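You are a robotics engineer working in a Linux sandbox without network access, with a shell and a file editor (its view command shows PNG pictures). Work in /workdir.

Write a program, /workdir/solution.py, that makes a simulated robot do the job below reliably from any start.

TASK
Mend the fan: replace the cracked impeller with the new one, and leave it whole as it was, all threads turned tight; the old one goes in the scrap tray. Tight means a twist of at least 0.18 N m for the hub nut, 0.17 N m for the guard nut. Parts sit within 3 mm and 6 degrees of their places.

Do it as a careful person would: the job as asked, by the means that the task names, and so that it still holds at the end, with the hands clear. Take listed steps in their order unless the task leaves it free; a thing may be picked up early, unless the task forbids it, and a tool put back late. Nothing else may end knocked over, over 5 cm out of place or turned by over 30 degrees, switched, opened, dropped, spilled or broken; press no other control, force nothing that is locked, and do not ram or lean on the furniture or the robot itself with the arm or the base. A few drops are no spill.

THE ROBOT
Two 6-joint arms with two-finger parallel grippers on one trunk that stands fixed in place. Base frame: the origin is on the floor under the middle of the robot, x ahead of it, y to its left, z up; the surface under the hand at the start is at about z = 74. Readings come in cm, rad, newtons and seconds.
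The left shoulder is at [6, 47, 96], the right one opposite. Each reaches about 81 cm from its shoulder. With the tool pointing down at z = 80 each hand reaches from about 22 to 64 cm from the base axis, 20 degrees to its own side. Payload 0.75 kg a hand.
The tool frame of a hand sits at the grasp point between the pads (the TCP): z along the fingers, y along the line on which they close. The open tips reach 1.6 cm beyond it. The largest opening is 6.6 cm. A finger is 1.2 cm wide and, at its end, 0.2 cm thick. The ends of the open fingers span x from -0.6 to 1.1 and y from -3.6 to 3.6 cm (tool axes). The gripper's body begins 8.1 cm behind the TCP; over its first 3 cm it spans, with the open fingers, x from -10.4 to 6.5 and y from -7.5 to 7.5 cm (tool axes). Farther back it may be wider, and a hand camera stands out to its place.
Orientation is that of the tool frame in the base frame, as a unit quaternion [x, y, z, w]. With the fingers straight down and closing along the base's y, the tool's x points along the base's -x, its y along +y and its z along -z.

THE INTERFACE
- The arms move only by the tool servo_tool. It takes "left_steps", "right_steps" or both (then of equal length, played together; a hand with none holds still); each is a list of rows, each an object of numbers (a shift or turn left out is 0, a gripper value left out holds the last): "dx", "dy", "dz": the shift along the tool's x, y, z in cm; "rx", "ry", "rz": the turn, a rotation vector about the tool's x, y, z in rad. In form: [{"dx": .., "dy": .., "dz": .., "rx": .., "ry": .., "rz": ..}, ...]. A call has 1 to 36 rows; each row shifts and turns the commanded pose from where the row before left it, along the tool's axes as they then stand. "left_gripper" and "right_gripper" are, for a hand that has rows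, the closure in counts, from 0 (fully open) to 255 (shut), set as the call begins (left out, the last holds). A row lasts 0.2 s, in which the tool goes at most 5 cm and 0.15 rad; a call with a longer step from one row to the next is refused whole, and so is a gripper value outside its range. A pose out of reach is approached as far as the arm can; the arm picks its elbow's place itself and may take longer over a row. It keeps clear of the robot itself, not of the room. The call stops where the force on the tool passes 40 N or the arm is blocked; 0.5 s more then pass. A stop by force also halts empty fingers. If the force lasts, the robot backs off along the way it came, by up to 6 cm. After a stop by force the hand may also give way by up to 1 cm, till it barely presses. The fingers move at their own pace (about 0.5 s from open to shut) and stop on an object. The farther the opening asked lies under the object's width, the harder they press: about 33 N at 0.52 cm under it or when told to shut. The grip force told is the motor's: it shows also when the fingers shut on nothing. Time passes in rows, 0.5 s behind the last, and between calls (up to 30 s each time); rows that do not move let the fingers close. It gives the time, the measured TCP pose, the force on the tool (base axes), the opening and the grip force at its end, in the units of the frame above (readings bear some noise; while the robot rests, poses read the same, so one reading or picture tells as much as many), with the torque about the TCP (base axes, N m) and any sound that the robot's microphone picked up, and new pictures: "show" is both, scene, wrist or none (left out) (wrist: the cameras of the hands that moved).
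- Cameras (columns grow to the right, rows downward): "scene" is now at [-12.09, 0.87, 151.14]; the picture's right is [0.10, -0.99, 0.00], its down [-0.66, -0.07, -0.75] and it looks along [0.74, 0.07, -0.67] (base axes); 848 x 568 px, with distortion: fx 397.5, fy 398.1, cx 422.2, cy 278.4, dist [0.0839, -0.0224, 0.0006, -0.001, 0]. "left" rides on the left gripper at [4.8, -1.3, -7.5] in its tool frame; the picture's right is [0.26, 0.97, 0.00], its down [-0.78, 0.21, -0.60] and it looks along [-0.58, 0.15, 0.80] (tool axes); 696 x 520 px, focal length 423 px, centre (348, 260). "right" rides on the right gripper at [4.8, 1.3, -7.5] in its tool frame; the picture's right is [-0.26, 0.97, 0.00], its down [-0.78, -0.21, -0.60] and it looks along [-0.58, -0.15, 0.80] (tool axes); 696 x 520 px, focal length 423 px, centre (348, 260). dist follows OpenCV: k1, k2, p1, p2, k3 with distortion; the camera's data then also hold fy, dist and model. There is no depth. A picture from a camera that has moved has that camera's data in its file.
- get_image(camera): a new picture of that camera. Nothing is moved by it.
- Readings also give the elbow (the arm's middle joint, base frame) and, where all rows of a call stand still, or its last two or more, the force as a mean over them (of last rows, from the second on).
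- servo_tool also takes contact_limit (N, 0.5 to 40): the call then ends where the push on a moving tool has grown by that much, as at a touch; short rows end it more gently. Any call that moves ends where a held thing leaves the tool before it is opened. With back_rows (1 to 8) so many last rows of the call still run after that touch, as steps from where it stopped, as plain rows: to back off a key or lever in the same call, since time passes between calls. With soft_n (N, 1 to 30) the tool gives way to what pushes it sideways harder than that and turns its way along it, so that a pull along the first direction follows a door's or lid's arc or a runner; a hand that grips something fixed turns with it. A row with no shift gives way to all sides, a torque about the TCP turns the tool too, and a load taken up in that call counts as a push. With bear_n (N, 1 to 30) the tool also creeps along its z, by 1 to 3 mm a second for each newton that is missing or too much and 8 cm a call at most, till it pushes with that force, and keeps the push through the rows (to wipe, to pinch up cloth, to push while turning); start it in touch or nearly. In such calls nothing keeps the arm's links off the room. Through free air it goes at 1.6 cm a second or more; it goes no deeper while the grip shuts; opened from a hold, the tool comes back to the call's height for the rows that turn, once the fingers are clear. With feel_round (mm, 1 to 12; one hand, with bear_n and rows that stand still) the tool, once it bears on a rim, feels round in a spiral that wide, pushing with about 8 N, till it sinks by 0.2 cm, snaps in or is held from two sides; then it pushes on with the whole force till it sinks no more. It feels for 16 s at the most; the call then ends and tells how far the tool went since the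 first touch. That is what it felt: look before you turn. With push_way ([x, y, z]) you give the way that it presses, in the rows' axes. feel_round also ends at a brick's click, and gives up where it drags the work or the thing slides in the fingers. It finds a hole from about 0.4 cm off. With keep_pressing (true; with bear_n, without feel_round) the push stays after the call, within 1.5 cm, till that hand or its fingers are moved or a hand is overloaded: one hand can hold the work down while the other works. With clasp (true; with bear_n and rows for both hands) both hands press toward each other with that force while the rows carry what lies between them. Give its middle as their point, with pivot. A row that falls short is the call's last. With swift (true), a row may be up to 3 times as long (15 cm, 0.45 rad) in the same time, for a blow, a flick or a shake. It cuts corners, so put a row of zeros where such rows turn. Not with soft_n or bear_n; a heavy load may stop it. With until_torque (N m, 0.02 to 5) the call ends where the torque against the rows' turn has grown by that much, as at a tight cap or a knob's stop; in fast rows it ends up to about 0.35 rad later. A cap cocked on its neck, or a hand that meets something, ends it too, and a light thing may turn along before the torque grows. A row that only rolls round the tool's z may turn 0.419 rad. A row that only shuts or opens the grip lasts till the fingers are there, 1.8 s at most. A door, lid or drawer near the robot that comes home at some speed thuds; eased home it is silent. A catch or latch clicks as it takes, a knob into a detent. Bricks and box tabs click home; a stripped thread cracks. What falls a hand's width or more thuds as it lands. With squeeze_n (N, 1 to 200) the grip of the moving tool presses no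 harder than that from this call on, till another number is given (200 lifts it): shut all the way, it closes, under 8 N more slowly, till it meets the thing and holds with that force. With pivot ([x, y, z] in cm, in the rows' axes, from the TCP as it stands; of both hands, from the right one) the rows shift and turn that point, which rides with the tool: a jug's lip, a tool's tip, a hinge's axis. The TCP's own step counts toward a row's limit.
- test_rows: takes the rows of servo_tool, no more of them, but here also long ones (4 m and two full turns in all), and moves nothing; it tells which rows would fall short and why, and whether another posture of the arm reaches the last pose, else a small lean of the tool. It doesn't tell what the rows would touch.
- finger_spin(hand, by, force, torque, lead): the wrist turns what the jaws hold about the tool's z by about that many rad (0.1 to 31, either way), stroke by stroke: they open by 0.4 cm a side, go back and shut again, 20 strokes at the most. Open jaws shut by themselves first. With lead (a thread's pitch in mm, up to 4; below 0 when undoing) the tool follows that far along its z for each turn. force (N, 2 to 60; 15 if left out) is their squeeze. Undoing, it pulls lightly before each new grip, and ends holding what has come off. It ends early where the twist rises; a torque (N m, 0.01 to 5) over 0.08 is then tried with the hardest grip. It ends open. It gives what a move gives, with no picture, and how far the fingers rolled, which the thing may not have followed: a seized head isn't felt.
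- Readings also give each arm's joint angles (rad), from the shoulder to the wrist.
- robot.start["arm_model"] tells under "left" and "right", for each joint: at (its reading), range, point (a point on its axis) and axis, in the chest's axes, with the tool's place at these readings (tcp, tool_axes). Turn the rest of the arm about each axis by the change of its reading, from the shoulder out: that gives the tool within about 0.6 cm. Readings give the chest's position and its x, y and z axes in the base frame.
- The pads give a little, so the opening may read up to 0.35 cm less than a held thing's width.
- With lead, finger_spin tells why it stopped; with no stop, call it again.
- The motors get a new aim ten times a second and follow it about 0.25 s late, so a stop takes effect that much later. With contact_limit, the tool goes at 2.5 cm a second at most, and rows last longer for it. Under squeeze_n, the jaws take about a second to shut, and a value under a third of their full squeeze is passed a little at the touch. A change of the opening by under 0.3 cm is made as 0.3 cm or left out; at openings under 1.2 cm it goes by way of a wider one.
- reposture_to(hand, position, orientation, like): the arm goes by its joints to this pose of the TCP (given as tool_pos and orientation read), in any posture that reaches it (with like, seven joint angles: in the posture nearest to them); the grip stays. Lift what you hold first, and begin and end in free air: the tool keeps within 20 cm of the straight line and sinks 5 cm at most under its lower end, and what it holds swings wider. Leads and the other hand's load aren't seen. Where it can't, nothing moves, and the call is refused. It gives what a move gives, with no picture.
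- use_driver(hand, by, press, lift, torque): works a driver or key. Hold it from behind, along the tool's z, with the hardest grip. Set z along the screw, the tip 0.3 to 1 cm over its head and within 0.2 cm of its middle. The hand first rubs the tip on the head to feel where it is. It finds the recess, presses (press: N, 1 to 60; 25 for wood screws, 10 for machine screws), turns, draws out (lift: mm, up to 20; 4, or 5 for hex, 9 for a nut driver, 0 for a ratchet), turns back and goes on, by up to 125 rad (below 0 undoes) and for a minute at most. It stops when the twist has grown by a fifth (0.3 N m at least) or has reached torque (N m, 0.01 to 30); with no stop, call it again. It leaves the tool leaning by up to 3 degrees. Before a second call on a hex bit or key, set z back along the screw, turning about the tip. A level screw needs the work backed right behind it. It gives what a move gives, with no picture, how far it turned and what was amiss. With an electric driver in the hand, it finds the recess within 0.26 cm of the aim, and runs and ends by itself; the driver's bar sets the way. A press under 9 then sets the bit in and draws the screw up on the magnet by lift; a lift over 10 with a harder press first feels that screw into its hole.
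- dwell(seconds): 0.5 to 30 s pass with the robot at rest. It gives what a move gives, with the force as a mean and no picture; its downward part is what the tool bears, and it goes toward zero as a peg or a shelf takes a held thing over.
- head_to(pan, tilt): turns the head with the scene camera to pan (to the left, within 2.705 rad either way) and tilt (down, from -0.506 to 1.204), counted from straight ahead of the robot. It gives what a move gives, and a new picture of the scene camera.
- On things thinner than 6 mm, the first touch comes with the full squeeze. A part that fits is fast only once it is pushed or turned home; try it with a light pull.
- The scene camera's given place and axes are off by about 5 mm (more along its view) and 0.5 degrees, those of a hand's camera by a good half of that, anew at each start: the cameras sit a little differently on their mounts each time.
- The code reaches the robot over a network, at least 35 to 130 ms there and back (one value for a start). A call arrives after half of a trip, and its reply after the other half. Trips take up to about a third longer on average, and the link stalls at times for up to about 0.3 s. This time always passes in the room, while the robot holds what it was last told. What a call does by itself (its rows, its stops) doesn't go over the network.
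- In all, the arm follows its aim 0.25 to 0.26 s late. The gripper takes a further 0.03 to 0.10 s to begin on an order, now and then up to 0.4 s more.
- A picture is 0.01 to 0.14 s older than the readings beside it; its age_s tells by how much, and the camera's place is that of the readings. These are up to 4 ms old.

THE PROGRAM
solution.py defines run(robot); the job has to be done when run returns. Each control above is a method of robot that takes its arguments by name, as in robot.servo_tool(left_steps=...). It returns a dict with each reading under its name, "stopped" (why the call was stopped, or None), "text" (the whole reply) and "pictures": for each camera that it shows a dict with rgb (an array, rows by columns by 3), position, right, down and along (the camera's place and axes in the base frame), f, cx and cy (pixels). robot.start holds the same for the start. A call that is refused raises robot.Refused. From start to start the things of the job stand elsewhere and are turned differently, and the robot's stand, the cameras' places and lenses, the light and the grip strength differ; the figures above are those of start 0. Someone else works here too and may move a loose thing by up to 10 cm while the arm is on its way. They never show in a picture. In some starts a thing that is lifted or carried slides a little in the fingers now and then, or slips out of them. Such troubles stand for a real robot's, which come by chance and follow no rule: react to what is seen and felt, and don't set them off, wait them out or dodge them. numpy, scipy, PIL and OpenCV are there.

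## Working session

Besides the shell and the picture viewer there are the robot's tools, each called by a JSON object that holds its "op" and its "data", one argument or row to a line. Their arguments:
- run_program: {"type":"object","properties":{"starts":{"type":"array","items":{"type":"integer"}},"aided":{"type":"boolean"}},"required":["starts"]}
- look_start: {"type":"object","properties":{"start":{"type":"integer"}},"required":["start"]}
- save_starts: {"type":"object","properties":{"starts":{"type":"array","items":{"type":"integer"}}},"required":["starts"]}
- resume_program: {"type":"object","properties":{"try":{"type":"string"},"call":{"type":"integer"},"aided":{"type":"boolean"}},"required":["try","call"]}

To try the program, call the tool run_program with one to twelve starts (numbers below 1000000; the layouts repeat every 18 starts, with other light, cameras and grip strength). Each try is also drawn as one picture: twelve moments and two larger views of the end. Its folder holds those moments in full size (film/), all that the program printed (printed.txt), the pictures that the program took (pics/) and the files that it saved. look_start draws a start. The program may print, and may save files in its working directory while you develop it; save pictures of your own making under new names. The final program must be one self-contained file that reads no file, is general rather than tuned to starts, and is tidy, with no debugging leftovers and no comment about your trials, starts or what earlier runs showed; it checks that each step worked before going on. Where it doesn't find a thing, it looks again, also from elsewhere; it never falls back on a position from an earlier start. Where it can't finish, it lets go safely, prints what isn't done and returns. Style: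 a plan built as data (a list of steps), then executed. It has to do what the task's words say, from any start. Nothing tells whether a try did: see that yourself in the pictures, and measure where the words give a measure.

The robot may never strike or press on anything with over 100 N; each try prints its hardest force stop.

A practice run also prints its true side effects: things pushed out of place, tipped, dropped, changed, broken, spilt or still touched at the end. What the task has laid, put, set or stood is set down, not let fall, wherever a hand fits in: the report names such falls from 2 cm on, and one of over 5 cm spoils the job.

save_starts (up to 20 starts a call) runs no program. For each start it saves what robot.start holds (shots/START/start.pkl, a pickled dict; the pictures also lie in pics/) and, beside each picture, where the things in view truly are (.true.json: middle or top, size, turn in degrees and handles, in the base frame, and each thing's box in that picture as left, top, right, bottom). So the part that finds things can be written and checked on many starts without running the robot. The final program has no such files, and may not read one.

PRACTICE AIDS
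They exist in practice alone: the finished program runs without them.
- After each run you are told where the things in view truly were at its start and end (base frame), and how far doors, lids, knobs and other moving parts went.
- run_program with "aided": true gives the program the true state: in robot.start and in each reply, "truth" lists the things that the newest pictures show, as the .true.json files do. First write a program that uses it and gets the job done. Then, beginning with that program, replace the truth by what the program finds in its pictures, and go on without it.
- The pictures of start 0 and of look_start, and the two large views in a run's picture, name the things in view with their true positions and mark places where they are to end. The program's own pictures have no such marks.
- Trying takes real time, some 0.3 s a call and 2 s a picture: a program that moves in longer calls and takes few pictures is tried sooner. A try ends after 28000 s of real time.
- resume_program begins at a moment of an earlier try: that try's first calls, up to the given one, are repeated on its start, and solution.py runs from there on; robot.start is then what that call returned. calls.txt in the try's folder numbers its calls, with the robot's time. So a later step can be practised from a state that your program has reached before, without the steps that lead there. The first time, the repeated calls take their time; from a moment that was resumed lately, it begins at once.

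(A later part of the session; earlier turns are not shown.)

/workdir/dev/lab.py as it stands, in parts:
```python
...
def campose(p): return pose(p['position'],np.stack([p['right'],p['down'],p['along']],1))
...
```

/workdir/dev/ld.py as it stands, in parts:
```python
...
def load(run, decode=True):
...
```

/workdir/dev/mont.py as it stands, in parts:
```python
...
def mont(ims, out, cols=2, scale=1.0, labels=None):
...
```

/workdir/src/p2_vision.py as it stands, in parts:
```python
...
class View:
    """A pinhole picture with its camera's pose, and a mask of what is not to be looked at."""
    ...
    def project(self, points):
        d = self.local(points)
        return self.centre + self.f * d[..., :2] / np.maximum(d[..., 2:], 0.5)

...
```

```bash
cd /workdir && for f in e17 e18 e24 e29 e30 e31 e32 e33 e39 e40; do echo "#### $f"; cat dev/$f.py; done
```

```text
#### e17
FANSP=(1,1,1,.06,.06,.1)
NUTSP=(.4,.4,.3,.001,.001,.001)
def run(robot):
    robot=Recorder(robot)
    L=Hand(robot,'left')
    fan=pose((46.3,24.6,74),(0,0,np.radians(-78+90)))
    L.move(L.rolled(pose((38,45,98))@DOWNWARD,0))
    f=L.calibrate()
    L.move(L.rolled(pose(fan[:3,3]+[0,0,28])@DOWNWARD,0),width=3.2)
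    on=[0,1,2]
    f=locate(L.look('top'),closed_fan(on),fan,FANSP,60,(-.08,0,.08),(-1,0,1));fan=f.pose
    def centre(nut,z,roll,tol=0.15,look_first=False):
        for i in range(4):
            def goal(): return L.rolled(nut@pose((0,0,z+FINGER_TIP))@DOWNWARD,roll)@pose((0.08,0,0))
            if i or not look_first: L.settle(goal(),tol,tries=2)
            f=locate(L.look('open'),guard_nut,nut,NUTSP,18)
            if f.support<0.5: raise Trouble('lost')
            nut=f.pose;e=difference(L.tool,goal())
            if length(e[:2])<tol and abs(e[2])<1.5*tol: break
        print('  c',i,e[:3],end='')
        return nut
    def approach(k,roll):
        nonlocal fan
        def at(z): return L.within_roll(fan@post(k,z+FINGER_TIP)@DOWNWARD)
        L.move(at(16),width=3.1)
        L.settle(at(14),0.3,2)
        f=locate(L.look('nut'),closed_fan(on),fan,FANSP,24);fan=f.pose
        nut=fan@post(k,D.nut_seat+0.04)
        L.roll(roll)
        nut=centre(nut,2.7,roll,0.2)
        return centre(nut,1.5,roll)
    def put(xy,below):
        L.shift((0,0,97-L.aim[2,3]))
        T=L.rolled(pose(np.r_[xy,97],fan[:3,:3])@DOWNWARD,L.roll_at(L.aim)*0.9);L.move(T)
        L.move(lifted(T,74+below+2.5-97));say(L,'over');L.look('over')
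        L.shift((0,0,-5),0.25,contact_limit=4);say(L,'touch');L.look('touch')
        L.grip(min(6.6,L.opening+1.2));L.shift((0,0,3),1);L.look('put');truth(L,'guard nut','fan guard')
        L.shift((0,0,97-L.aim[2,3]))
    for k,spot in ((2,(50,48)),(1,(55,44)),(0,(45,52))):
        nut=approach(k,ROLL_LIMIT);seat=nut
        for n in range(8):
            if n:
                L.grip(3.1);L.roll(ROLL_LIMIT,rise=-0.06*(n<5))
                nut=centre(nut,1.5-0.06*min(n,4),ROLL_LIMIT,0.25,True);print(' rise %.2f'%(nut-seat)[2,3])
            L.grip(0);L.roll(-ROLL_LIMIT,rise=0.09);nut=lifted(nut,0.09)
        for i in range(8): L.shift((0,0,0.35));print('%.2f:%.1f'%(L.tool[2,3],L.force[2]),end=' ')
        L.look('lift');truth(L,'guard nut','fan frame');on.remove(k)
        put(spot,FINGER_TIP+1.25)
    L.grip(6.6)
    for k in range(3):
        for z,a in ((16,0),(12.5,0),(13.2,1.57),(13.2,3.14)):
            T=L.within_roll(fan@post(k,z+FINGER_TIP)@spin(a)@DOWNWARD)
            if z==12.5: L.grip(2.0)
            if z==13.2: L.shift((0,0,1))
            L.move(T);L.grip(L.opening);L.look('eye')
        L.shift((0,0,4))
    checkpoint(robot,dict(L=hand_state(L),fan=fan))
    def at(z): return L.rolled(fan@pose((0,0,z+FINGER_TIP))@DOWNWARD,0)
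    for z,tol in ((20,0.5),(15.5,0.2)):
        T=at(z);L.settle(T,tol,width=5.2)
        f=locate(L.look('knob'),closed_fan(on),fan,FANSP,24);print('fan',f.support,show6(difference(f.pose@post(k,12),fan@post(k,12))));fan=f.pose
    T=at(13.4);L.settle(T,0.1);L.grip(0);say(L,'knob',T);L.look('held')
    for i in range(10): L.shift((0,0,0.4));print('%.2f:%.1f'%(L.tool[2,3],L.force[2]),end=' ')
    L.look('held');truth(L,'fan guard','fan frame')
    put((33,52),FINGER_TIP+3.3)
    checkpoint(robot,dict(L=hand_state(L),fan=fan))
    L.grip(6.6)
    for z,yaw in ((28,0),(28,2),(28,-2),(19,-2),(19,0),(19,2),(15,2),(15,0),(15,-2)):
        L.move(L.rolled(fan@pose((0,0,z))@DOWNWARD,yaw)@pose((0,0,0)));L.grip(6.6);L.look('frame')
    for k in range(3):
        L.move(L.within_roll(fan@post(k,18)@DOWNWARD));L.grip(6.6);L.look('post')
        L.move(L.within_roll(fan@post(k,14.5)@DOWNWARD));L.grip(6.6);L.look('post')
        L.shift((0,0,3))
    checkpoint(robot,dict(L=hand_state(L),fan=fan))
#### e18
FANSP=(1,1,1,.06,.06,.1)
NUTSP=(.4,.4,.3,.001,.001,.001)
def run(robot):
    robot=Recorder(robot)
    L,st=restore(robot,'022_start10/state_347.pkl');fan=st['fan']
    def centre(nut,z,roll,tol=0.15,look_first=False):
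        for i in range(4):
            def goal(): return L.rolled(nut@pose((0,0,z+FINGER_TIP))@DOWNWARD,roll)@pose((0.05,0,0))
            if i or not look_first: L.settle(goal(),tol,tries=2)
            f=locate(L.look('open'),hub_nut,nut,NUTSP,18)
            if f.support<0.5: raise Trouble('lost')
            nut=f.pose;e=difference(L.tool,goal())
            if length(e[:2])<tol and abs(e[2])<1.5*tol: break
        print('  c',i,e[:3],end='')
        return nut
    def put(xy,below):
        L.shift((0,0,97-L.aim[2,3]))
        T=L.rolled(pose(np.r_[xy,97],fan[:3,:3])@DOWNWARD,L.roll_at(L.aim)*0.9);L.move(T);L.look('carry')
        L.move(lifted(T,74+below+2.5-97));say(L,'over');L.look('over')
        for i in range(18):
            L.shift((0,0,-0.3));print('%.2f:%.1f'%(L.tool[2,3],L.force[2]),end=' ')
            if L.force[2]>8: break
        L.look('touch')
        L.grip(min(6.6,L.opening+1.2));L.shift((0,0,5),1);L.look('put');truth(L,'hub nut','cracked impeller')
        L.shift((0,0,97-L.aim[2,3]))
    L.move(L.rolled(fan@pose((0,0,17))@DOWNWARD,ROLL_LIMIT),width=4.0)
    f=locate(L.look('frame'),together(frame,mounted(pose((0,0,D.hub_seat)),hub_nut)),fan,FANSP,24);fan=f.pose
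    nut=fan@pose((0,0,D.hub_seat));nut=centre(nut,2.7,ROLL_LIMIT,0.2);nut=centre(nut,1.1,ROLL_LIMIT);seat=nut
    L.grip(0);o=[];r0=L.roll_at(L.tool)
    for i in range(14):
        L.play([L.aim@spin(-0.08)]);o.append('%.0f:%.2f'%(-np.degrees(L.roll_at(L.tool)-r0),L.torque[2]))
        if i>2 and abs(L.torque[2])>0.4: break
    print(' '.join(o),L.opening);L.look('turn');truth(L,'hub nut','cracked impeller','fan frame')
    if abs(L.torque[2])>0.3: return
    L.roll(-ROLL_LIMIT,rise=0.1)
    for n in range(11):
        L.grip(4.0);L.roll(ROLL_LIMIT)
        nut=centre(nut,1.1,ROLL_LIMIT,0.25,True);print(' rise %.2f'%(nut-seat)[2,3]);truth(L,'hub nut','cracked impeller')
        if n==1 and (nut-seat)[2,3]<0.08: return
        L.grip(0);L.roll(-ROLL_LIMIT,rise=0.1);nut=lifted(nut,0.1)
    for i in range(10):
        L.shift((0,0,0.35));print('%.2f:%.1f'%(L.tool[2,3],L.force[2]),end=' ')
        if L.force[2]<-8: return
    L.look('lift');truth(L,'hub nut')
    put((58,37),FINGER_TIP+1.0)
    checkpoint(robot,dict(L=hand_state(L),fan=fan))
    L.grip(5.6)
    for z,r in ((19,2),(15,2),(15,0),(15,-2),(12.5,-2),(12.5,0),(12.5,2)):
        L.move(L.rolled(fan@pose((0,0,z))@DOWNWARD,r));L.grip(5.6);L.look('shaft')
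    f=locate(L.look('hub'),together(frame,mounted(pose((0,0,D.hub_foot)),hub)),fan,FANSP,24);fan=f.pose
    T=L.rolled(fan@pose((0,0,8.7+FINGER_TIP))@DOWNWARD,2);L.settle(T,0.15);say(L,'hub',T);L.grip(0);L.look('held');say(L,'held')
    for i in range(16):
        L.shift((0,0,0.4));print('%.2f:%.1f'%(L.tool[2,3],L.force[2]),end=' ')
        if L.force[2]<-16: return
    L.look('held');truth(L,'cracked impeller','fan frame')
    put((32,3),FINGER_TIP+2.9)
    checkpoint(robot,dict(L=hand_state(L),fan=fan))
    L.grip(6.6)
    for z,r in ((19,2),(15,2),(15,0),(15,-2),(12.5,-2),(12.5,0),(12.5,2)):
        L.move(L.rolled(fan@pose((0,0,z))@DOWNWARD,r));L.grip(6.6);L.look('bare')
    L.shift((0,0,6))
    for k in range(3):
        L.move(L.within_roll(fan@post(k,15)@pose((-3,0,0))@DOWNWARD));L.grip(6.6);L.look('bare')
    L.shift((0,0,4))
    for z,a in ((92,0),(86,0),(82,0),(82,1.5),(82,-1.5)):
        L.move(pose((65.5,50.6,z))@pose(turn=(0,-0.25,0))@spin(a)@DOWNWARD@spin(np.pi));L.grip(6.6);L.look('new')
    L.shift((0,0,10))
    checkpoint(robot,dict(L=hand_state(L),fan=fan))
#### e24
def run(robot):
    s=Lab(robot);L=s.L;v=s.variant%6
    def work(kind,bias):
        s.knob(2);P=s.fan@post(2);R=P[:3,:3];base=L.aim;p0=L.tool[:3,3]
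        def go(x,y,z): L.play(L.way(pose(R@np.array([x,y,z]))@base,0.7));L.grip(0);print(' ',(R.T@L.force).round(0),end='')
        x=0
        for i in range(3):
            if bias: x=(R.T@(L.tool[:3,3]-p0))[0]-bias
            if kind=='up': go(x,0,0);go(x,0,1.6)
            elif kind=='side': go(x,1.6,0);go(x,-1.6,0)
            else: go(x,0,0);go(x,1.2,1.3);go(x,0,0);go(x,-1.2,1.3)
        go(x,0,0)
        go((R.T@(L.tool[:3,3]-p0))[0],0,0)
        print('moved',R.T@(L.tool[:3,3]-p0));s.fan=pose((L.tool[:3,3]-p0)*[1,1,0])@s.fan;L.grip(5.2);L.shift((0,0,3))
    s.loosen(1);s.loosen(0)
    print('variant',v)
    if v>=3: s.approach(2,1.0);a=s.creep(2,-1,4);L.grip(3.2);L.shift((0,0,3))
    for t in range(2):
        work(*[('both',2.5),('up',2.5),('side',2.5)][v%3])
        s.approach(2,1.0);a=s.creep(2,-1,12,step=0.05);L.grip(3.2);L.shift((0,0,3))
        if a>18: break
#### e29
IMPSP=(.6,.6,.6,.04,.04,.1)
def run(robot):
    s=Asm(robot);L=s.L;s.up()
    imp=pose((67.6,50.6,74),(0,0,1.21))
    def grasp(z,lean=0.2):
        a=np.arctan2(*(imp[:2,3]-L.shoulder)[::-1])+0.3
        return imp@spin(a-heading(imp))@pose((0,0,z+0.0))@DOWNWARD@pose(turn=(0,lean,0))@pose((0,0,-FINGER_TIP))
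    print(grasp(3),L.roll_at(grasp(3)))
    L.move(grasp(10),width=5.6);L.grip(5.6)
    f=locate(L.look('new'),impeller,imp,(1,1,1,.06,.06,.1),45,np.arange(0,1.25,.1));imp=f.pose;print(f.support,imp[:3,3])
    for z in (5.2,2.9):
        L.settle(grasp(z),0.15,3);f=locate(L.look('new'),impeller,imp,IMPSP,18);print(f.support,show6(difference(f.pose,imp)));imp=f.pose
    L.grip(0);held=inverse(L.tool)@imp;L.shift((0,0,3),1)
    f=refine([(L.look('held'),impeller)],L.tool@held,IMPSP);s.held=inverse(L.tool)@f.pose;print('held',f.support,show6(difference(s.held,held)),L.opening)
    L.shift((-8,0,10));s.up(99)
    def goal(z):
        P=s.fan@pose((0,0,z))
        for i in range(3):
            a=L.roll_at(P@inverse(s.held))-2.7;P=P@spin(a)
        return P@inverse(s.held)
    def rel(): return show6(difference(inverse(s.fan)@L.tool@s.held,np.eye(4)))
    L.move(goal(17))
    for z in (17,13,12,12):
        onesided(L,goal(z));onesided(L,goal(z))
        f=locate(s.masked(IMP_HULL,'over'),frame,s.fan,(.5,.5,.5,.02,.02,.03),18);print('over %.2f'%f.support,f.count,show6(difference(f.pose@pose((0,0,11)),s.fan@pose((0,0,11)))));s.fan=f.pose
    checkpoint(s.robot,dict(L=hand_state(L),fan=s.fan,held=s.held))
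    for t in range(6):
        z=(inverse(s.fan)@L.tool@s.held)[2,3]
        for i in range(40):
            L.shift((0,0,-0.2));print(rel(),L.force)
            if L.force[2]>5: break
        z=(inverse(s.fan)@L.tool@s.held)[2,3]
        L.look('stuck')
        if z<6.3: break
        slope=L.forward(L.joints)[1];g=L.aim
        L.play([nudged(g,slope@STICTION*1.3*(1-0.08*i)*(-1)**i) for i in range(10)]+[g]);print('wiggle',rel(),L.force)
    L.grip(5.6);L.shift((0,0,4));L.look('set');truth(L,'new impeller','fan frame')
    checkpoint(s.robot,dict(L=hand_state(L),fan=s.fan))
#### e30
def run(robot):
    s=Asm(robot,'037_start10/state_66.pkl');L=s.L
    s.take_nut(hub_nut,(58.3,36.7),4.0,1.1)
    L.move(L.rolled(s.fan@pose((0,0,22))@DOWNWARD,-ROLL_LIMIT))
    def rel(): return (inverse(s.fan)@L.tool@s.held)[:3,3]
    def goal(z): return carrying(L,s.fan@pose((0,0,z)),s.held,-ROLL_LIMIT)
    top=10.75
    for z in (5,3,0.6):
        onesided(L,goal(top+z));onesided(L,goal(top+z))
        v=s.masked(HUBNUT_HULL,'over')
        f=locate(v,together(frame,mounted(pose((0,0,D.hub_foot)),hub)),s.fan,(.5,.5,.5,.02,.02,.03),18);print('%.2f'%f.support,f.count,show6(difference(f.pose@pose((0,0,11)),s.fan@pose((0,0,11)))));s.fan=f.pose
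    print('tool x',L.tool[:3,0])
    at=hunt(L,goal(top));print('hole',at,rel())
    if at is None: return
    screw(s,hub_nut,L.tool@s.held,4.0,1.1)
    L.grip(6.6)
    for k in range(3):
        T=s.fan@spin(k*2*np.pi/3+np.pi)@pose((0,0,13.4+1.6+FINGER_TIP))@DOWNWARD;print('roll',k,L.roll_at(T))
        onesided(L,L.within_roll(T));L.look('frame')
    checkpoint(s.robot,dict(L=hand_state(L),fan=s.fan))
#### e31
def run(robot):
    s=Asm(robot,'038_start10/state_127.pkl');L=s.L
    open_fan=together(frame,mounted(pose((0,0,D.hub_seat)),hub_nut))
    def register():
        for i in range(2):
            onesided(L,s.fan@spin(np.pi)@pose((0,0,13.4+1.6+FINGER_TIP))@DOWNWARD)
            f=locate(L.look('frame'),open_fan,s.fan,FANSP,24);print('reg %.2f'%f.support,f.count,show6(difference(f.pose@pose((0,0,11)),s.fan@pose((0,0,11)))));s.fan=f.pose
    register()
    take_guard(s,pose((33.3,51.9,74-10.14),(0,0,np.radians(52))))
    def goal(z): return s.fan@pose((0,0,z))@inverse(s.held)
    def rel():
        G=inverse(s.fan)@L.tool@s.held
        return ' '.join(str((inverse(post(k,10.14))@G@post(k,10.14))[:3,3]) for k in range(3))
    def inhand():
        f=refine_at([(L.look('held'),loose_guard)],L.tool@s.held,(.1,.1,.1,.05,.05,.01),13.5,reaches=(4,3,2,2));h=inverse(L.tool)@f.pose
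        print('   inhand %.2f'%f.support,show6(difference(h@pose((0,0,13.5)),s.held@pose((0,0,13.5)))));s.held=h
    L.move(goal(7));checkpoint(s.robot,dict(L=hand_state(L),fan=s.fan,held=s.held))
    rng=np.random.default_rng(1)
    for trial in range(3):
        onesided(L,goal(1.7));inhand()
        f=refine_at([(s.masked(GUARD_HULL,'over'),open_fan)],s.fan,(.15,.15,.05,.003,.003,.01),11);print('masked %.2f'%f.support,f.count,show6(difference(f.pose@pose((0,0,11)),s.fan@pose((0,0,11)))))
        for i in range(3):
            m=onesided(L,goal(1.6))
            if length(m[:2])<0.06: break
        print('hover',rel())
        for w in range(8):
            lower(L,3,0.15,14);print('low',rel(),L.force)
            if (inverse(s.fan)@L.tool@s.held)[2,3]<0.3: break
            if w==0: inhand();print('   ',rel())
            g=L.aim;a=rng.uniform(0,6.28)
            L.play([nudged(g,np.r_[0.45*np.cos(a+1.1*i),0.45*np.sin(a+1.1*i),0,0,0,0.02*np.sin(2.5*i)]*(1-0.05*i)) for i in range(14)]+[g]);print('wig',rel(),L.force)
        inhand();print('end',rel());truth(L,'fan guard','fan frame')
        if trial<2: L.shift((0,0,3),0.3)
    L.grip(5.2);L.shift((0,0,3));L.look('set');truth(L,'fan guard','fan frame')
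    checkpoint(s.robot,dict(L=hand_state(L),fan=s.fan))
#### e32
def run(robot):
    s=Asm(robot,'039_start10/state_82.pkl');L=s.L
    for k,xy in ((2,(50.4,47.7)),(1,(55.4,43.7)),(0,(45.2,52))):
        s.take_nut(guard_nut,xy,3.2,1.25)
        L.move(L.rolled(s.fan@post(k,22)@DOWNWARD,-ROLL_LIMIT))
        P=post(k)
        def rel(): return (inverse(s.fan@P)@L.tool@s.held)[:3,3]
        def goal(z): return carrying(L,s.fan@P@pose((0,0,z)),s.held,-ROLL_LIMIT)
        for z in (3.5,0.6):
            onesided(L,goal(D.stud_top+z));onesided(L,goal(D.stud_top+z));v=s.masked(NUT_HULL,'over')
            f=locate(v,together(plate,loose_guard),s.fan,(.5,.5,.5,.02,.02,.03),18);print('%.2f'%f.support,f.count,show6(difference(f.pose@post(k,11),s.fan@post(k,11))));s.fan=f.pose
            if z>2:
                f=locate(v,stud,s.fan@P,(.15,.15,.001,.0001,.0001,.0001),9);P=inverse(s.fan)@f.pose;print('stud %.2f'%f.support,f.count,(inverse(post(k))@P)[:3,3])
        print('tool x',(inverse(s.fan@post(k))@L.tool)[:3,0])
        at=hunt(L,goal(D.stud_top));print('hole',at,rel())
        if at is None: return
        screw(s,guard_nut,L.tool@s.held,3.2,1.3,count=5)
        checkpoint(s.robot,dict(L=hand_state(L),fan=s.fan))
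#### e33
def run(robot):
    s=Asm(robot,'041_start10/state_67.pkl');L=s.L
    for k,xy in ((0,(45.2,52)),(1,(55.4,43.7))):
        s.take_nut(guard_nut,xy,3.2,1.25)
        if L.opening<1.5: print('slipped');return
        L.move(L.rolled(s.fan@post(k,22)@DOWNWARD,-ROLL_LIMIT))
        P=post(k)
        def rel(): return (inverse(s.fan@P)@L.tool@s.held)[:3,3]
        def goal(z): return carrying(L,s.fan@P@pose((0,0,z)),s.held,-ROLL_LIMIT)
        for z in (3.5,0.6):
            onesided(L,goal(D.stud_top+z));onesided(L,goal(D.stud_top+z));v=s.masked(NUT_HULL,'over')
            f=locate(v,together(plate,loose_guard),s.fan,(.5,.5,.5,.02,.02,.03),18);print('%.2f'%f.support,f.count,show6(difference(f.pose@post(k,11),s.fan@post(k,11))));s.fan=f.pose
            if z>2:
                f=locate(v,stud,s.fan@P,(.15,.15,.001,.0001,.0001,.0001),9);P=inverse(s.fan)@f.pose;print('stud %.2f'%f.support,f.count,(inverse(post(k))@P)[:3,3])
        print('tool x',(inverse(s.fan@post(k))@L.tool)[:3,0])
        at=hunt(L,goal(D.stud_top));print('hole',at,rel())
        if at is None: return
        screw(s,guard_nut,L.tool@s.held,3.2,1.3,count=5)
        checkpoint(s.robot,dict(L=hand_state(L),fan=s.fan))
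#### e39
def run(robot):
    s=Tight(robot,'043_start10/state_58.pkl');L=s.L
    s.poke(60);s.to(2,29,2.2)
    s.poke(300);s.sides('p300');s.to(1,160,1.6)
    s.poke(180);s.sides('p180');s.to(0,-99,1.6)
    s.poke(300);s.sides('p300');s.save()
    s.to(1,130)
    s.to(0,-118)
    s.to(2,5);s.sides('end')
#### e40
def run(robot):
    robot=Recorder(robot);L,R=Hand(robot,'left'),Hand(robot,'right')
    tr=things(robot.start['truth'],'scrap tray')[0];im=things(robot.start['truth'],'new impeller')[0]
    R.move(R.rolled(pose((30,-38,104))@DOWNWARD,0));L.move(L.rolled(pose((28,52,104))@DOWNWARD,0))
    c=robot.start['pictures']['scene'];want=np.array([45,15,74])-c['position'];pan,tilt=robot.start['head pan, tilt'];al=c['along']
    r=robot.head_to(pan=float(pan+np.arctan2(want[1],want[0])-np.arctan2(al[1],al[0])),tilt=float(tilt+np.arcsin(al[2])-np.arcsin(want[2]/length(want))))
    robot.note('pic','scene')
    print('cal',R.calibrate().support,L.calibrate().support)
    c=np.array(tr['centre'][:2]);d=(c-R.shoulder)/length(c-R.shoulder)
    for back,z in ((9,97),(3,88)):
        R.move(R.rolled(pose(np.r_[c-back*d,z])@DOWNWARD,0),width=6.6);R.grip(6.6);R.look('tray')
    R.move(R.rolled(pose(np.r_[c,88],-0.45*np.cross(UP,np.r_[d,0]))@DOWNWARD,2.88));R.grip(6.6);R.look('tray')
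```

```bash
cd /workdir && for f in lab sh ld top mont; do echo "#### $f"; cat dev/$f.py; done; ls runs | tail -30; ls runs/050_start0 runs/050_start0/pics; cat shots/0/pics/*scene.true.json | head -c 2500
```

```text
#### lab
import sys,time,pickle,json; sys.path.insert(0,'/workdir/dev')
from sh import pics,load,mont
import glob
for _f in sorted(glob.glob('/workdir/src/p[1-4]*.py')): exec(open(_f).read())
np.set_printoptions(precision=2,suppress=True,linewidth=200)
def campose(p): return pose(p['position'],np.stack([p['right'],p['down'],p['along']],1))
def draw(v,items,k=1,g=0.7,crop=None):
    im=cv2.resize((255*(v.rgb[:,:,::-1]/255.)**g).astype(np.uint8),None,fx=k,fy=k,interpolation=cv2.INTER_CUBIC)
    for n,(shape,T) in enumerate(items):
        for u in v.trace(shape,T)[1]: cv2.circle(im,tuple(np.round(((u+.5)*k-.5)*8).astype(int)),7,[(0,255,0),(0,255,255),(255,0,255)][n%3],-1,cv2.LINE_AA,3)
    if crop: im=im[int(crop[0]*k):int(crop[1]*k),int(crop[2]*k):int(crop[3]*k)]
    return im
def show6(d): return '%s %s'%(d[:3],np.degrees(d[3:]).round(1))
def bundle(jobs,keys,reaches,spread=(2,2,2,.2,.2,.2),verbose=True):
    """jobs: list of [views, shape, T]; keys: names in D or (name,index)"""
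    def bump(k,d):
        if isinstance(k,tuple): getattr(D,k[0])[k[1]]+=d
        else: setattr(D,k,getattr(D,k)+d)
    nk=len(keys)
    for reach in reaches:
        H=np.zeros((nk+6*len(jobs),)*2);b=np.zeros(len(H))
        for i,(views,shape,T) in enumerate(jobs):
          for v in views:
            off,cl,wt,S=v.match(shape,T,reach);e,u,n,_=v.trace(shape,T);Jk=[]
            for k in keys:
                bump(k,1e-6);u2=v.trace(shape,T)[1];bump(k,-1e-6)
                Jk.append(((u2-u)*n).sum(1)/1e-6 if len(u2)==len(u) else 0*off)
            Jm=np.c_[np.array(Jk).T,S];w=cl*wt/(1+(off/(0.35*reach))**2);ix=np.r_[:nk,nk+6*i:nk+6*i+6]
            H[np.ix_(ix,ix)]+=Jm.T@(Jm*w[:,None]);b[ix]+=Jm.T@(w*off)
        reg=np.r_[np.ones(nk)*20,np.tile(1/np.square(spread),len(jobs))]
        x=np.linalg.solve(H+np.diag(reg),b)
        for k,d in zip(keys,x): bump(k,d)
        for i,j in enumerate(jobs): j[2]=nudged(j[2],x[nk+6*i:nk+6*i+6])
    if verbose:
        for k in dict.fromkeys(k[0] if isinstance(k,tuple) else k for k in keys): print(k,np.round(getattr(D,k),3).tolist())
def views(run,side='left'):
    """recorded hand views with calibrated cameras"""
    E=load(run);out=[];n=0
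    for i,(nm,kw,r) in enumerate(E):
        if nm not in('note','start'): n+=1
        if nm=='note' and kw[0]=='pic' and len(kw)>2:
            pr=E[i-1][2];cam=list(pr['pictures'])[0]
            if cam!=side: continue
            v=View(pr['pictures'][cam],kw[2]);v.tag,v.tool,v.opening,v.n,v.truth=kw[1],kw[3],kw[4],n,pr.get('truth')
            mask_fingers(v,v.tool,v.opening);out.append(v)
    return out
#### sh
"""python3 dev/sh.py run [first last] : montage of wrist pictures"""
import sys; sys.path.insert(0,'/workdir/dev')
from ld import *; from mont import *
def pics(run,cam=None):
    E=load(run); out=[]; n=0
    for i,(nm,kw,r) in enumerate(E):
        if nm not in('note','start'): n+=1
        if nm!='start':
            for c,p in (r.get('pictures') or {}).items():
                tag=E[i+1][1][1] if i+1<len(E) and E[i+1][0]=='note' and E[i+1][1][0]=='pic' else ''
                if cam is None or c==cam: out.append(dict(p,tag=tag,n=n,cam=c,truth=r.get('truth')))
    return out
if __name__=='__main__':
    import argparse
    a=argparse.ArgumentParser();a.add_argument('run');a.add_argument('sel',nargs='?',default=':');a.add_argument('-c',default='0,340,100,600');a.add_argument('-s',type=float,default=1);a.add_argument('-n',type=int,default=3);a.add_argument('-t',default='');a.add_argument('-g',type=float,default=0.75);a.add_argument('-cam',default='left')
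    a=a.parse_args();P=pics(a.run,a.cam);P=list(enumerate(P))
    if a.t: P=[p for p in P if any(t in p[1]['tag'] for t in a.t.split(','))]
    P=eval('P['+a.sel+']') if ':' in a.sel else [P[int(i)] for i in a.sel.split(',')]
    y0,y1,x0,x1=map(int,a.c.split(','))
    mont([(255*(p['rgb'][y0:y1,x0:x1,::-1]/255.)**a.g).astype(np.uint8) for i,p in P],'/workdir/v/a.png',a.n,a.s,[f"{i} #{p['n']} {p['tag']}" for i,p in P])
#### ld
import pickle, cv2, glob, numpy as np
np.set_printoptions(precision=2, suppress=True, linewidth=200)
def load(run, decode=True):
    d = glob.glob(f'/workdir/runs/{int(run):03d}_*')[0] if str(run).isdigit() else run
    out=[]
    with open(d+'/rec.pkl','rb') as f:
        while True:
            try: e=pickle.load(f)
            except Exception: break
            if decode:
                for p in (e[2].get('pictures') or {}).values(): p['rgb']=cv2.imdecode(p['rgb'],1)
            out.append(e)
    return out
#### top
import json,pickle,numpy as np,cv2,sys
sys.path.insert(0,'dev')
from mont import *
def proj(c,P):
    d=np.asarray(P,float)-c['position']
    x=d@c['right'];y=d@c['down'];z=d@c['along']
    x=x/z;y=y/z
    if 'dist' in c:
        k1,k2,p1,p2,k3=c['dist'];r2=x*x+y*y;g=1+k1*r2+k2*r2*r2+k3*r2**3
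        x,y=x*g+2*p1*x*y+p2*(r2+2*x*x),y*g+p1*(r2+2*y*y)+2*p2*x*y
    return np.stack([c['cx']+c['f']*x,c['cy']+c.get('fy',c['f'])*y],-1)
ims=[]
for s in range(18):
    t=json.load(open(f'shots/{s}/pics/000_scene.true.json'))['things']
    d=pickle.load(open(f'shots/{s}/start.pkl','rb'))
    D=lambda x,sg=1:round(float(np.hypot(x['centre'][0]-6,x['centre'][1]-47*sg)),1)
    g=lambda n:[x for x in t if x['name']==n]
    print(s,'fan',D(g('fan frame')[0]),D(g('fan frame')[0],-1),'nuts',[(D(x),D(x,-1)) for x in g('guard nut')],'imp',D(g('new impeller')[0]),'tray',D(g('scrap tray')[0]),D(g('scrap tray')[0],-1))
    c=d['pictures']['scene'];k=3.5
    X,Y=np.meshgrid(95-np.arange(int(80*k))/k,90-np.arange(int(150*k))/k,indexing='ij')
    uv=proj(c,np.stack([X,Y,X*0+74],-1)).astype(np.float32)
    im=cv2.remap(c['rgb'][:,:,::-1].copy(),uv[...,0],uv[...,1],cv2.INTER_LINEAR)
    P=lambda x,y:(int((90-y)*k),int((95-x)*k))
    for sg in(1,-1): cv2.circle(im,P(6,47*sg),int(58*k),(0,255,0),1)
    for x in range(20,95,10): cv2.putText(im,str(x),P(x,90),0,.35,(0,255,255),1); cv2.line(im,P(x,90),P(x,87),(0,255,255))
    for y in range(-50,90,10): cv2.putText(im,str(y),P(16,y),0,.35,(0,255,255),1); cv2.line(im,P(15,y),P(18,y),(0,255,255))
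    ims.append(im)
mont(ims,'v/a.png',3,1,list(range(18)))
#### mont
import cv2, numpy as np, sys
def mont(ims, out, cols=2, scale=1.0, labels=None):
    o=[]
    for i,im in enumerate(ims):
        im=np.ascontiguousarray(im)
        if scale!=1: im=cv2.resize(im,None,fx=scale,fy=scale,interpolation=cv2.INTER_AREA if scale<1 else cv2.INTER_CUBIC)
        else: im=im.copy()
        if labels: cv2.putText(im,str(labels[i]),(4,16),0,.5,(0,255,255),1,cv2.LINE_AA)
        o.append(im)
    h=max(i.shape[0] for i in o); w=max(i.shape[1] for i in o)
    rows=(len(o)+cols-1)//cols
    M=np.zeros((rows*h,cols*w,3),np.uint8)
    for i,im in enumerate(o): M[i//cols*h:i//cols*h+im.shape[0], i%cols*w:i%cols*w+im.shape[1]]=im
    cv2.imwrite(out,M)
038_start10
039_start10
040_start10
041_start10
042_start10
043_start10
044_start10
045_start10
046_start10
047_start10
048_start10
049_start10
050_start0
050_start1
050_start2
050_start3
050_start4
050_start5
050_start6
050_start7
050_start8
051_start10
051_start11
051_start12
051_start13
051_start14
051_start15
051_start16
051_start17
051_start9
runs/050_start0:
calls.txt
film
film.png
pics
printed.txt
rec.pkl
solution.py

runs/050_start0/pics:
000_left.json
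000_left.png
000_right.json
000_right.png
000_scene.json
000_scene.png
004_scene.json
004_scene.png
006_right.json
006_right.png
008_right.json
008_right.png
010_left.json
010_left.png
012_left.json
012_left.png
016_right.json
016_right.png
019_right.json
019_right.png
023_right.json
023_right.png
{"time_s": 0.0, "things": [{"name": "fan frame", "centre": [46.2, 12.3, 79.7], "size": [22.0, 22.0, 11.4], "yaw": -112.0, "tilt": 0, "foot_top_z": [74.0, 85.4], "box": [328, 297, 456, 411]}, {"name": "new impeller", "centre": [46.9, 45.8, 76.0], "size": [15.0, 15.0, 4.1], "yaw": 107.0, "tilt": 0, "foot_top_z": [74.0, 78.1], "handles": [[46.9, 45.9, 77.3]], "box": [222, 314, 289, 367]}, {"name": "fan guard", "centre": [47.2, 11.9, 86.3], "size": [18.9, 19.5, 4.3], "yaw": -112.0, "tilt": 0, "foot_top_z": [84.1, 88.4], "handles": [[46.2, 12.3, 87.8]], "box": [344, 297, 432, 360]}, {"name": "hub nut", "centre": [46.2, 12.3, 85.0], "size": [3.0, 3.0, 2.2], "yaw": -112.0, "tilt": 0, "foot_top_z": [83.9, 86.1], "box": [387, 323, 400, 330]}, {"name": "guard nut", "centre": [55.3, 8.5, 85.7], "size": [2.5, 2.5, 2.2], "yaw": -112.0, "tilt": 0, "foot_top_z": [84.6, 86.8], "box": [409, 287, 420, 299]}, {"name": "guard nut", "centre": [44.8, 22.1, 85.7], "size": [2.5, 2.5, 2.2], "yaw": -112.0, "tilt": 0, "foot_top_z": [84.6, 86.8], "box": [341, 315, 353, 329]}, {"name": "guard nut", "centre": [38.4, 6.2, 85.7], "size": [2.5, 2.5, 2.2], "yaw": -112.0, "tilt": 0, "foot_top_z": [84.6, 86.8], "box": [410, 344, 423, 358]}, {"name": "cracked impeller", "centre": [46.2, 12.3, 81.8], "size": [15.0, 15.0, 4.1], "yaw": -112.0, "tilt": 0, "foot_top_z": [79.8, 83.9], "handles": [[46.2, 12.3, 83.1]], "box": [360, 310, 427, 355]}, {"name": "fan scrap", "top": [43.3, -22.5, 74.4], "size": [18.8, 17.3], "yaw":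 -118.0}, {"name": "scrap tray", "centre": [43.3, -22.5, 75.7], "size": [20.0, 18.5, 3.5], "yaw": -118.0, "tilt": 0, "foot_top_z": [74.0, 77.5], "box": [491, 325, 607, 430]}]}
```

```bash
cd /workdir && cat > dev/sc.py <<'EOF'
import sys; sys.path.insert(0,'/workdir/dev')
from lab import *
def rundir(s): return '/workdir/runs/%s_start%d'%('050' if s<9 else '051',s)
def scene_pic(s):
    E=load(rundir(s))
    for nm,kw,r in E:
        if nm=='head_to': return r['pictures']['scene'],E[0][2].get('truth'),r.get('truth')
if __name__=='__main__':
    ims=[scene_pic(s)[0]['rgb'][130:480,130:720,::-1] for s in range(18)]
    mont(ims[:12],'v/a.png',3,1,list(range(18)))
EOF
python3 dev/sc.py
```

```text
(no output)
```

View /workdir/v/a.png

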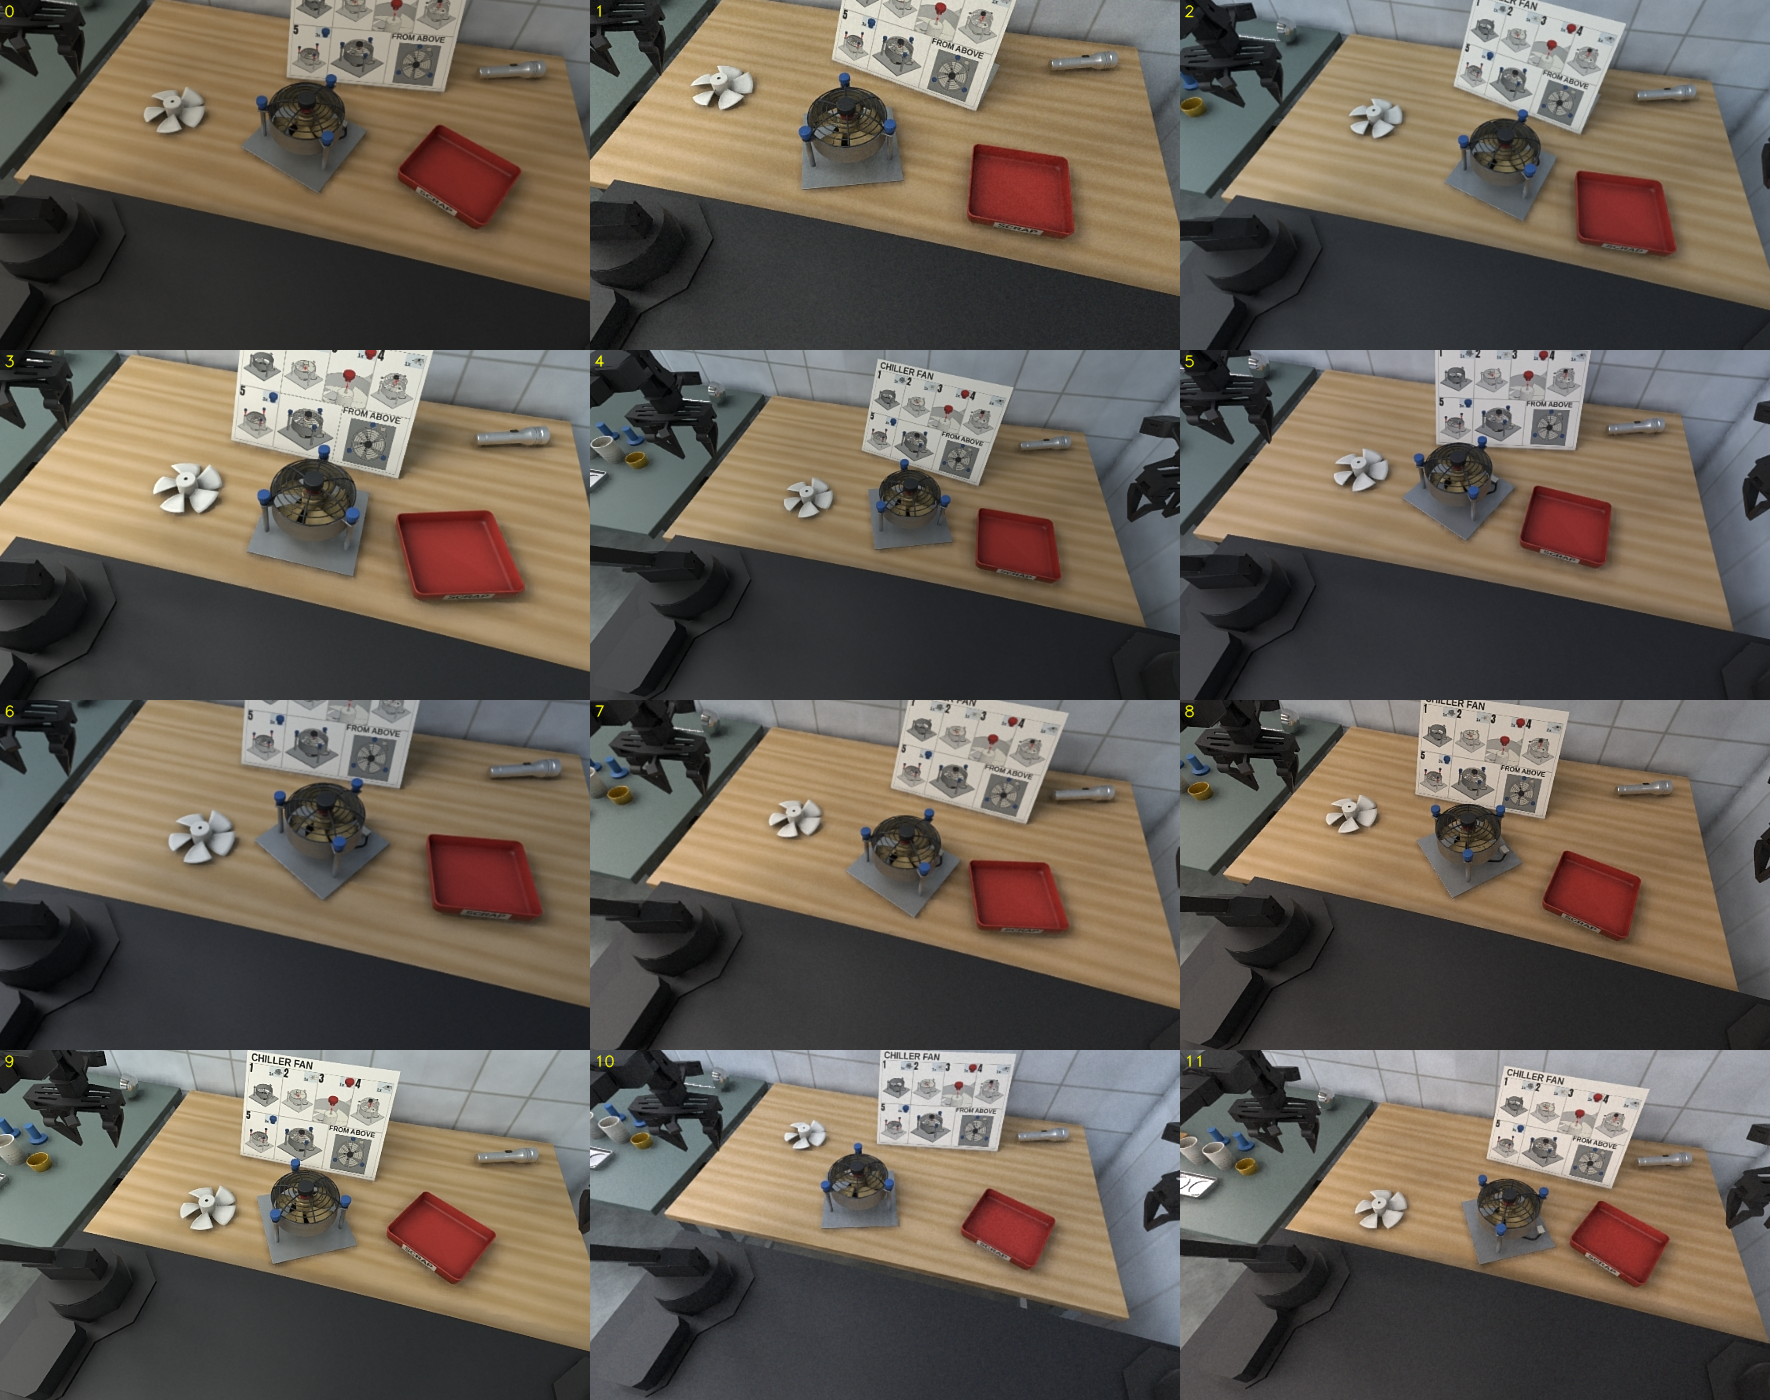

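```bash
cd /workdir && cat > dev/s1.py <<'EOF'
import sys; sys.path.insert(0,'/workdir/dev')
from sc import *
ims=[]
for s in (0,4,6,10,13,16):
    p,t0,t1=scene_pic(s)
    K=np.array([[p['f'],0,p['cx']-.5],[0,p['fy'],p['cy']-.5],[0,0,1]]);K2=K.copy();K2[1,1]=p['f']
    rgb=cv2.undistort(p['rgb'],K,np.array(p['dist']),None,K2)
    v=View(dict(p,rgb=rgb),campose(p))
    k=4
    X,Y=np.meshgrid(90-np.arange(int(80*k))/k,80-np.arange(int(135*k))/k,indexing='ij')
    uv=v.project(np.stack([X,Y,X*0+74],-1)).astype(np.float32)
    im=cv2.remap(rgb,uv,None,cv2.INTER_LINEAR)
    L=np.log(cv2.GaussianBlur(im.astype(np.float32),(0,0),1)+4);c=np.stack([L[...,0]-L[...,1],L[...,2]-L[...,1],L.mean(2)],-1)
    m=(X>28)&(X<55)&(Y>-30)&(Y<55);w=np.median(c[m],0);print(s,w,p['f'],p['position'])
    d=c-w
    ims+=[im[...,::-1],np.clip(128+d[...,[1,2,0]]*[200,100,200],0,255).astype(np.uint8)]
    for t in t0:
        if t['name'] in('new impeller','scrap tray','guard nut'):
            u=v.project(np.array(t['centre'])+[0,0,.8]).round().astype(int);l=np.log(cv2.GaussianBlur(rgb.astype(np.float32),(0,0),1)[u[1],u[0]]+4)
            print('   ',t['name'],np.array([l[0]-l[1],l[2]-l[1],l.mean()])-w)
mont(ims,'v/a.png',4,0.85)
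EOF
python3 dev/s1.py; python3 dev/sh.py runs/050_start3 -cam right -t tray -c 0,520,0,696 -s 0.8 >/dev/null; cp v/a.png v/b.png; python3 dev/s1.py >/dev/null
```

```text
0 [ 0.2  -0.31  4.62] 397.5 [-13.25   1.83 149.58]
    new impeller [-0.17  0.23  0.22]
    guard nut [-0.36  0.53 -0.18]
    guard nut [-0.48  0.67 -0.44]
    guard nut [-0.6   0.73 -0.37]
    scrap tray [ 0.87  0.16 -0.53]
4 [ 0.14 -0.25  4.66] 306.4 [-13.03   1.62 149.81]
    new impeller [-0.17  0.24  0.53]
    guard nut [-0.6   0.73 -0.35]
    guard nut [-0.6   0.74 -0.27]
    guard nut [-0.63  0.75 -0.35]
    scrap tray [ 0.89  0.18 -0.54]
6 [ 0.13 -0.21  4.72] 420.1 [-13.18   1.83 149.68]
    new impeller [-0.15  0.22  0.21]
    guard nut [-0.58  0.74 -0.77]
    guard nut [-0.63  0.76 -0.78]
    guard nut [-0.6   0.74 -0.54]
    scrap tray [ 0.87  0.2  -0.57]
10 [ 0.15 -0.22  4.91] 312.7 [-13.1    1.91 149.81]
    new impeller [-0.15  0.21  0.26]
    guard nut [-0.58  0.72 -0.39]
    guard nut [-0.61  0.72 -0.31]
    guard nut [-0.64  0.75 -0.34]
    scrap tray [ 0.89  0.21 -0.55]
13 [ 0.16 -0.27  4.8 ] 330.3 [-13.15   1.99 149.77]
    new impeller [-0.16  0.23  0.5 ]
    guard nut [-0.54  0.7  -0.3 ]
    guard nut [-0.51  0.68 -0.27]
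    guard nut [-0.6   0.74 -0.29]
    scrap tray [ 0.86  0.18 -0.53]
16 [ 0.21 -0.29  4.67] 359.5 [-13.18   2.02 149.74]
    new impeller [-0.16  0.24  0.46]
    guard nut [-0.59  0.75 -0.35]
    guard nut [-0.63  0.76 -0.34]
    guard nut [-0.64  0.75 -0.4 ]
    scrap tray [ 0.9   0.19 -0.57]
```

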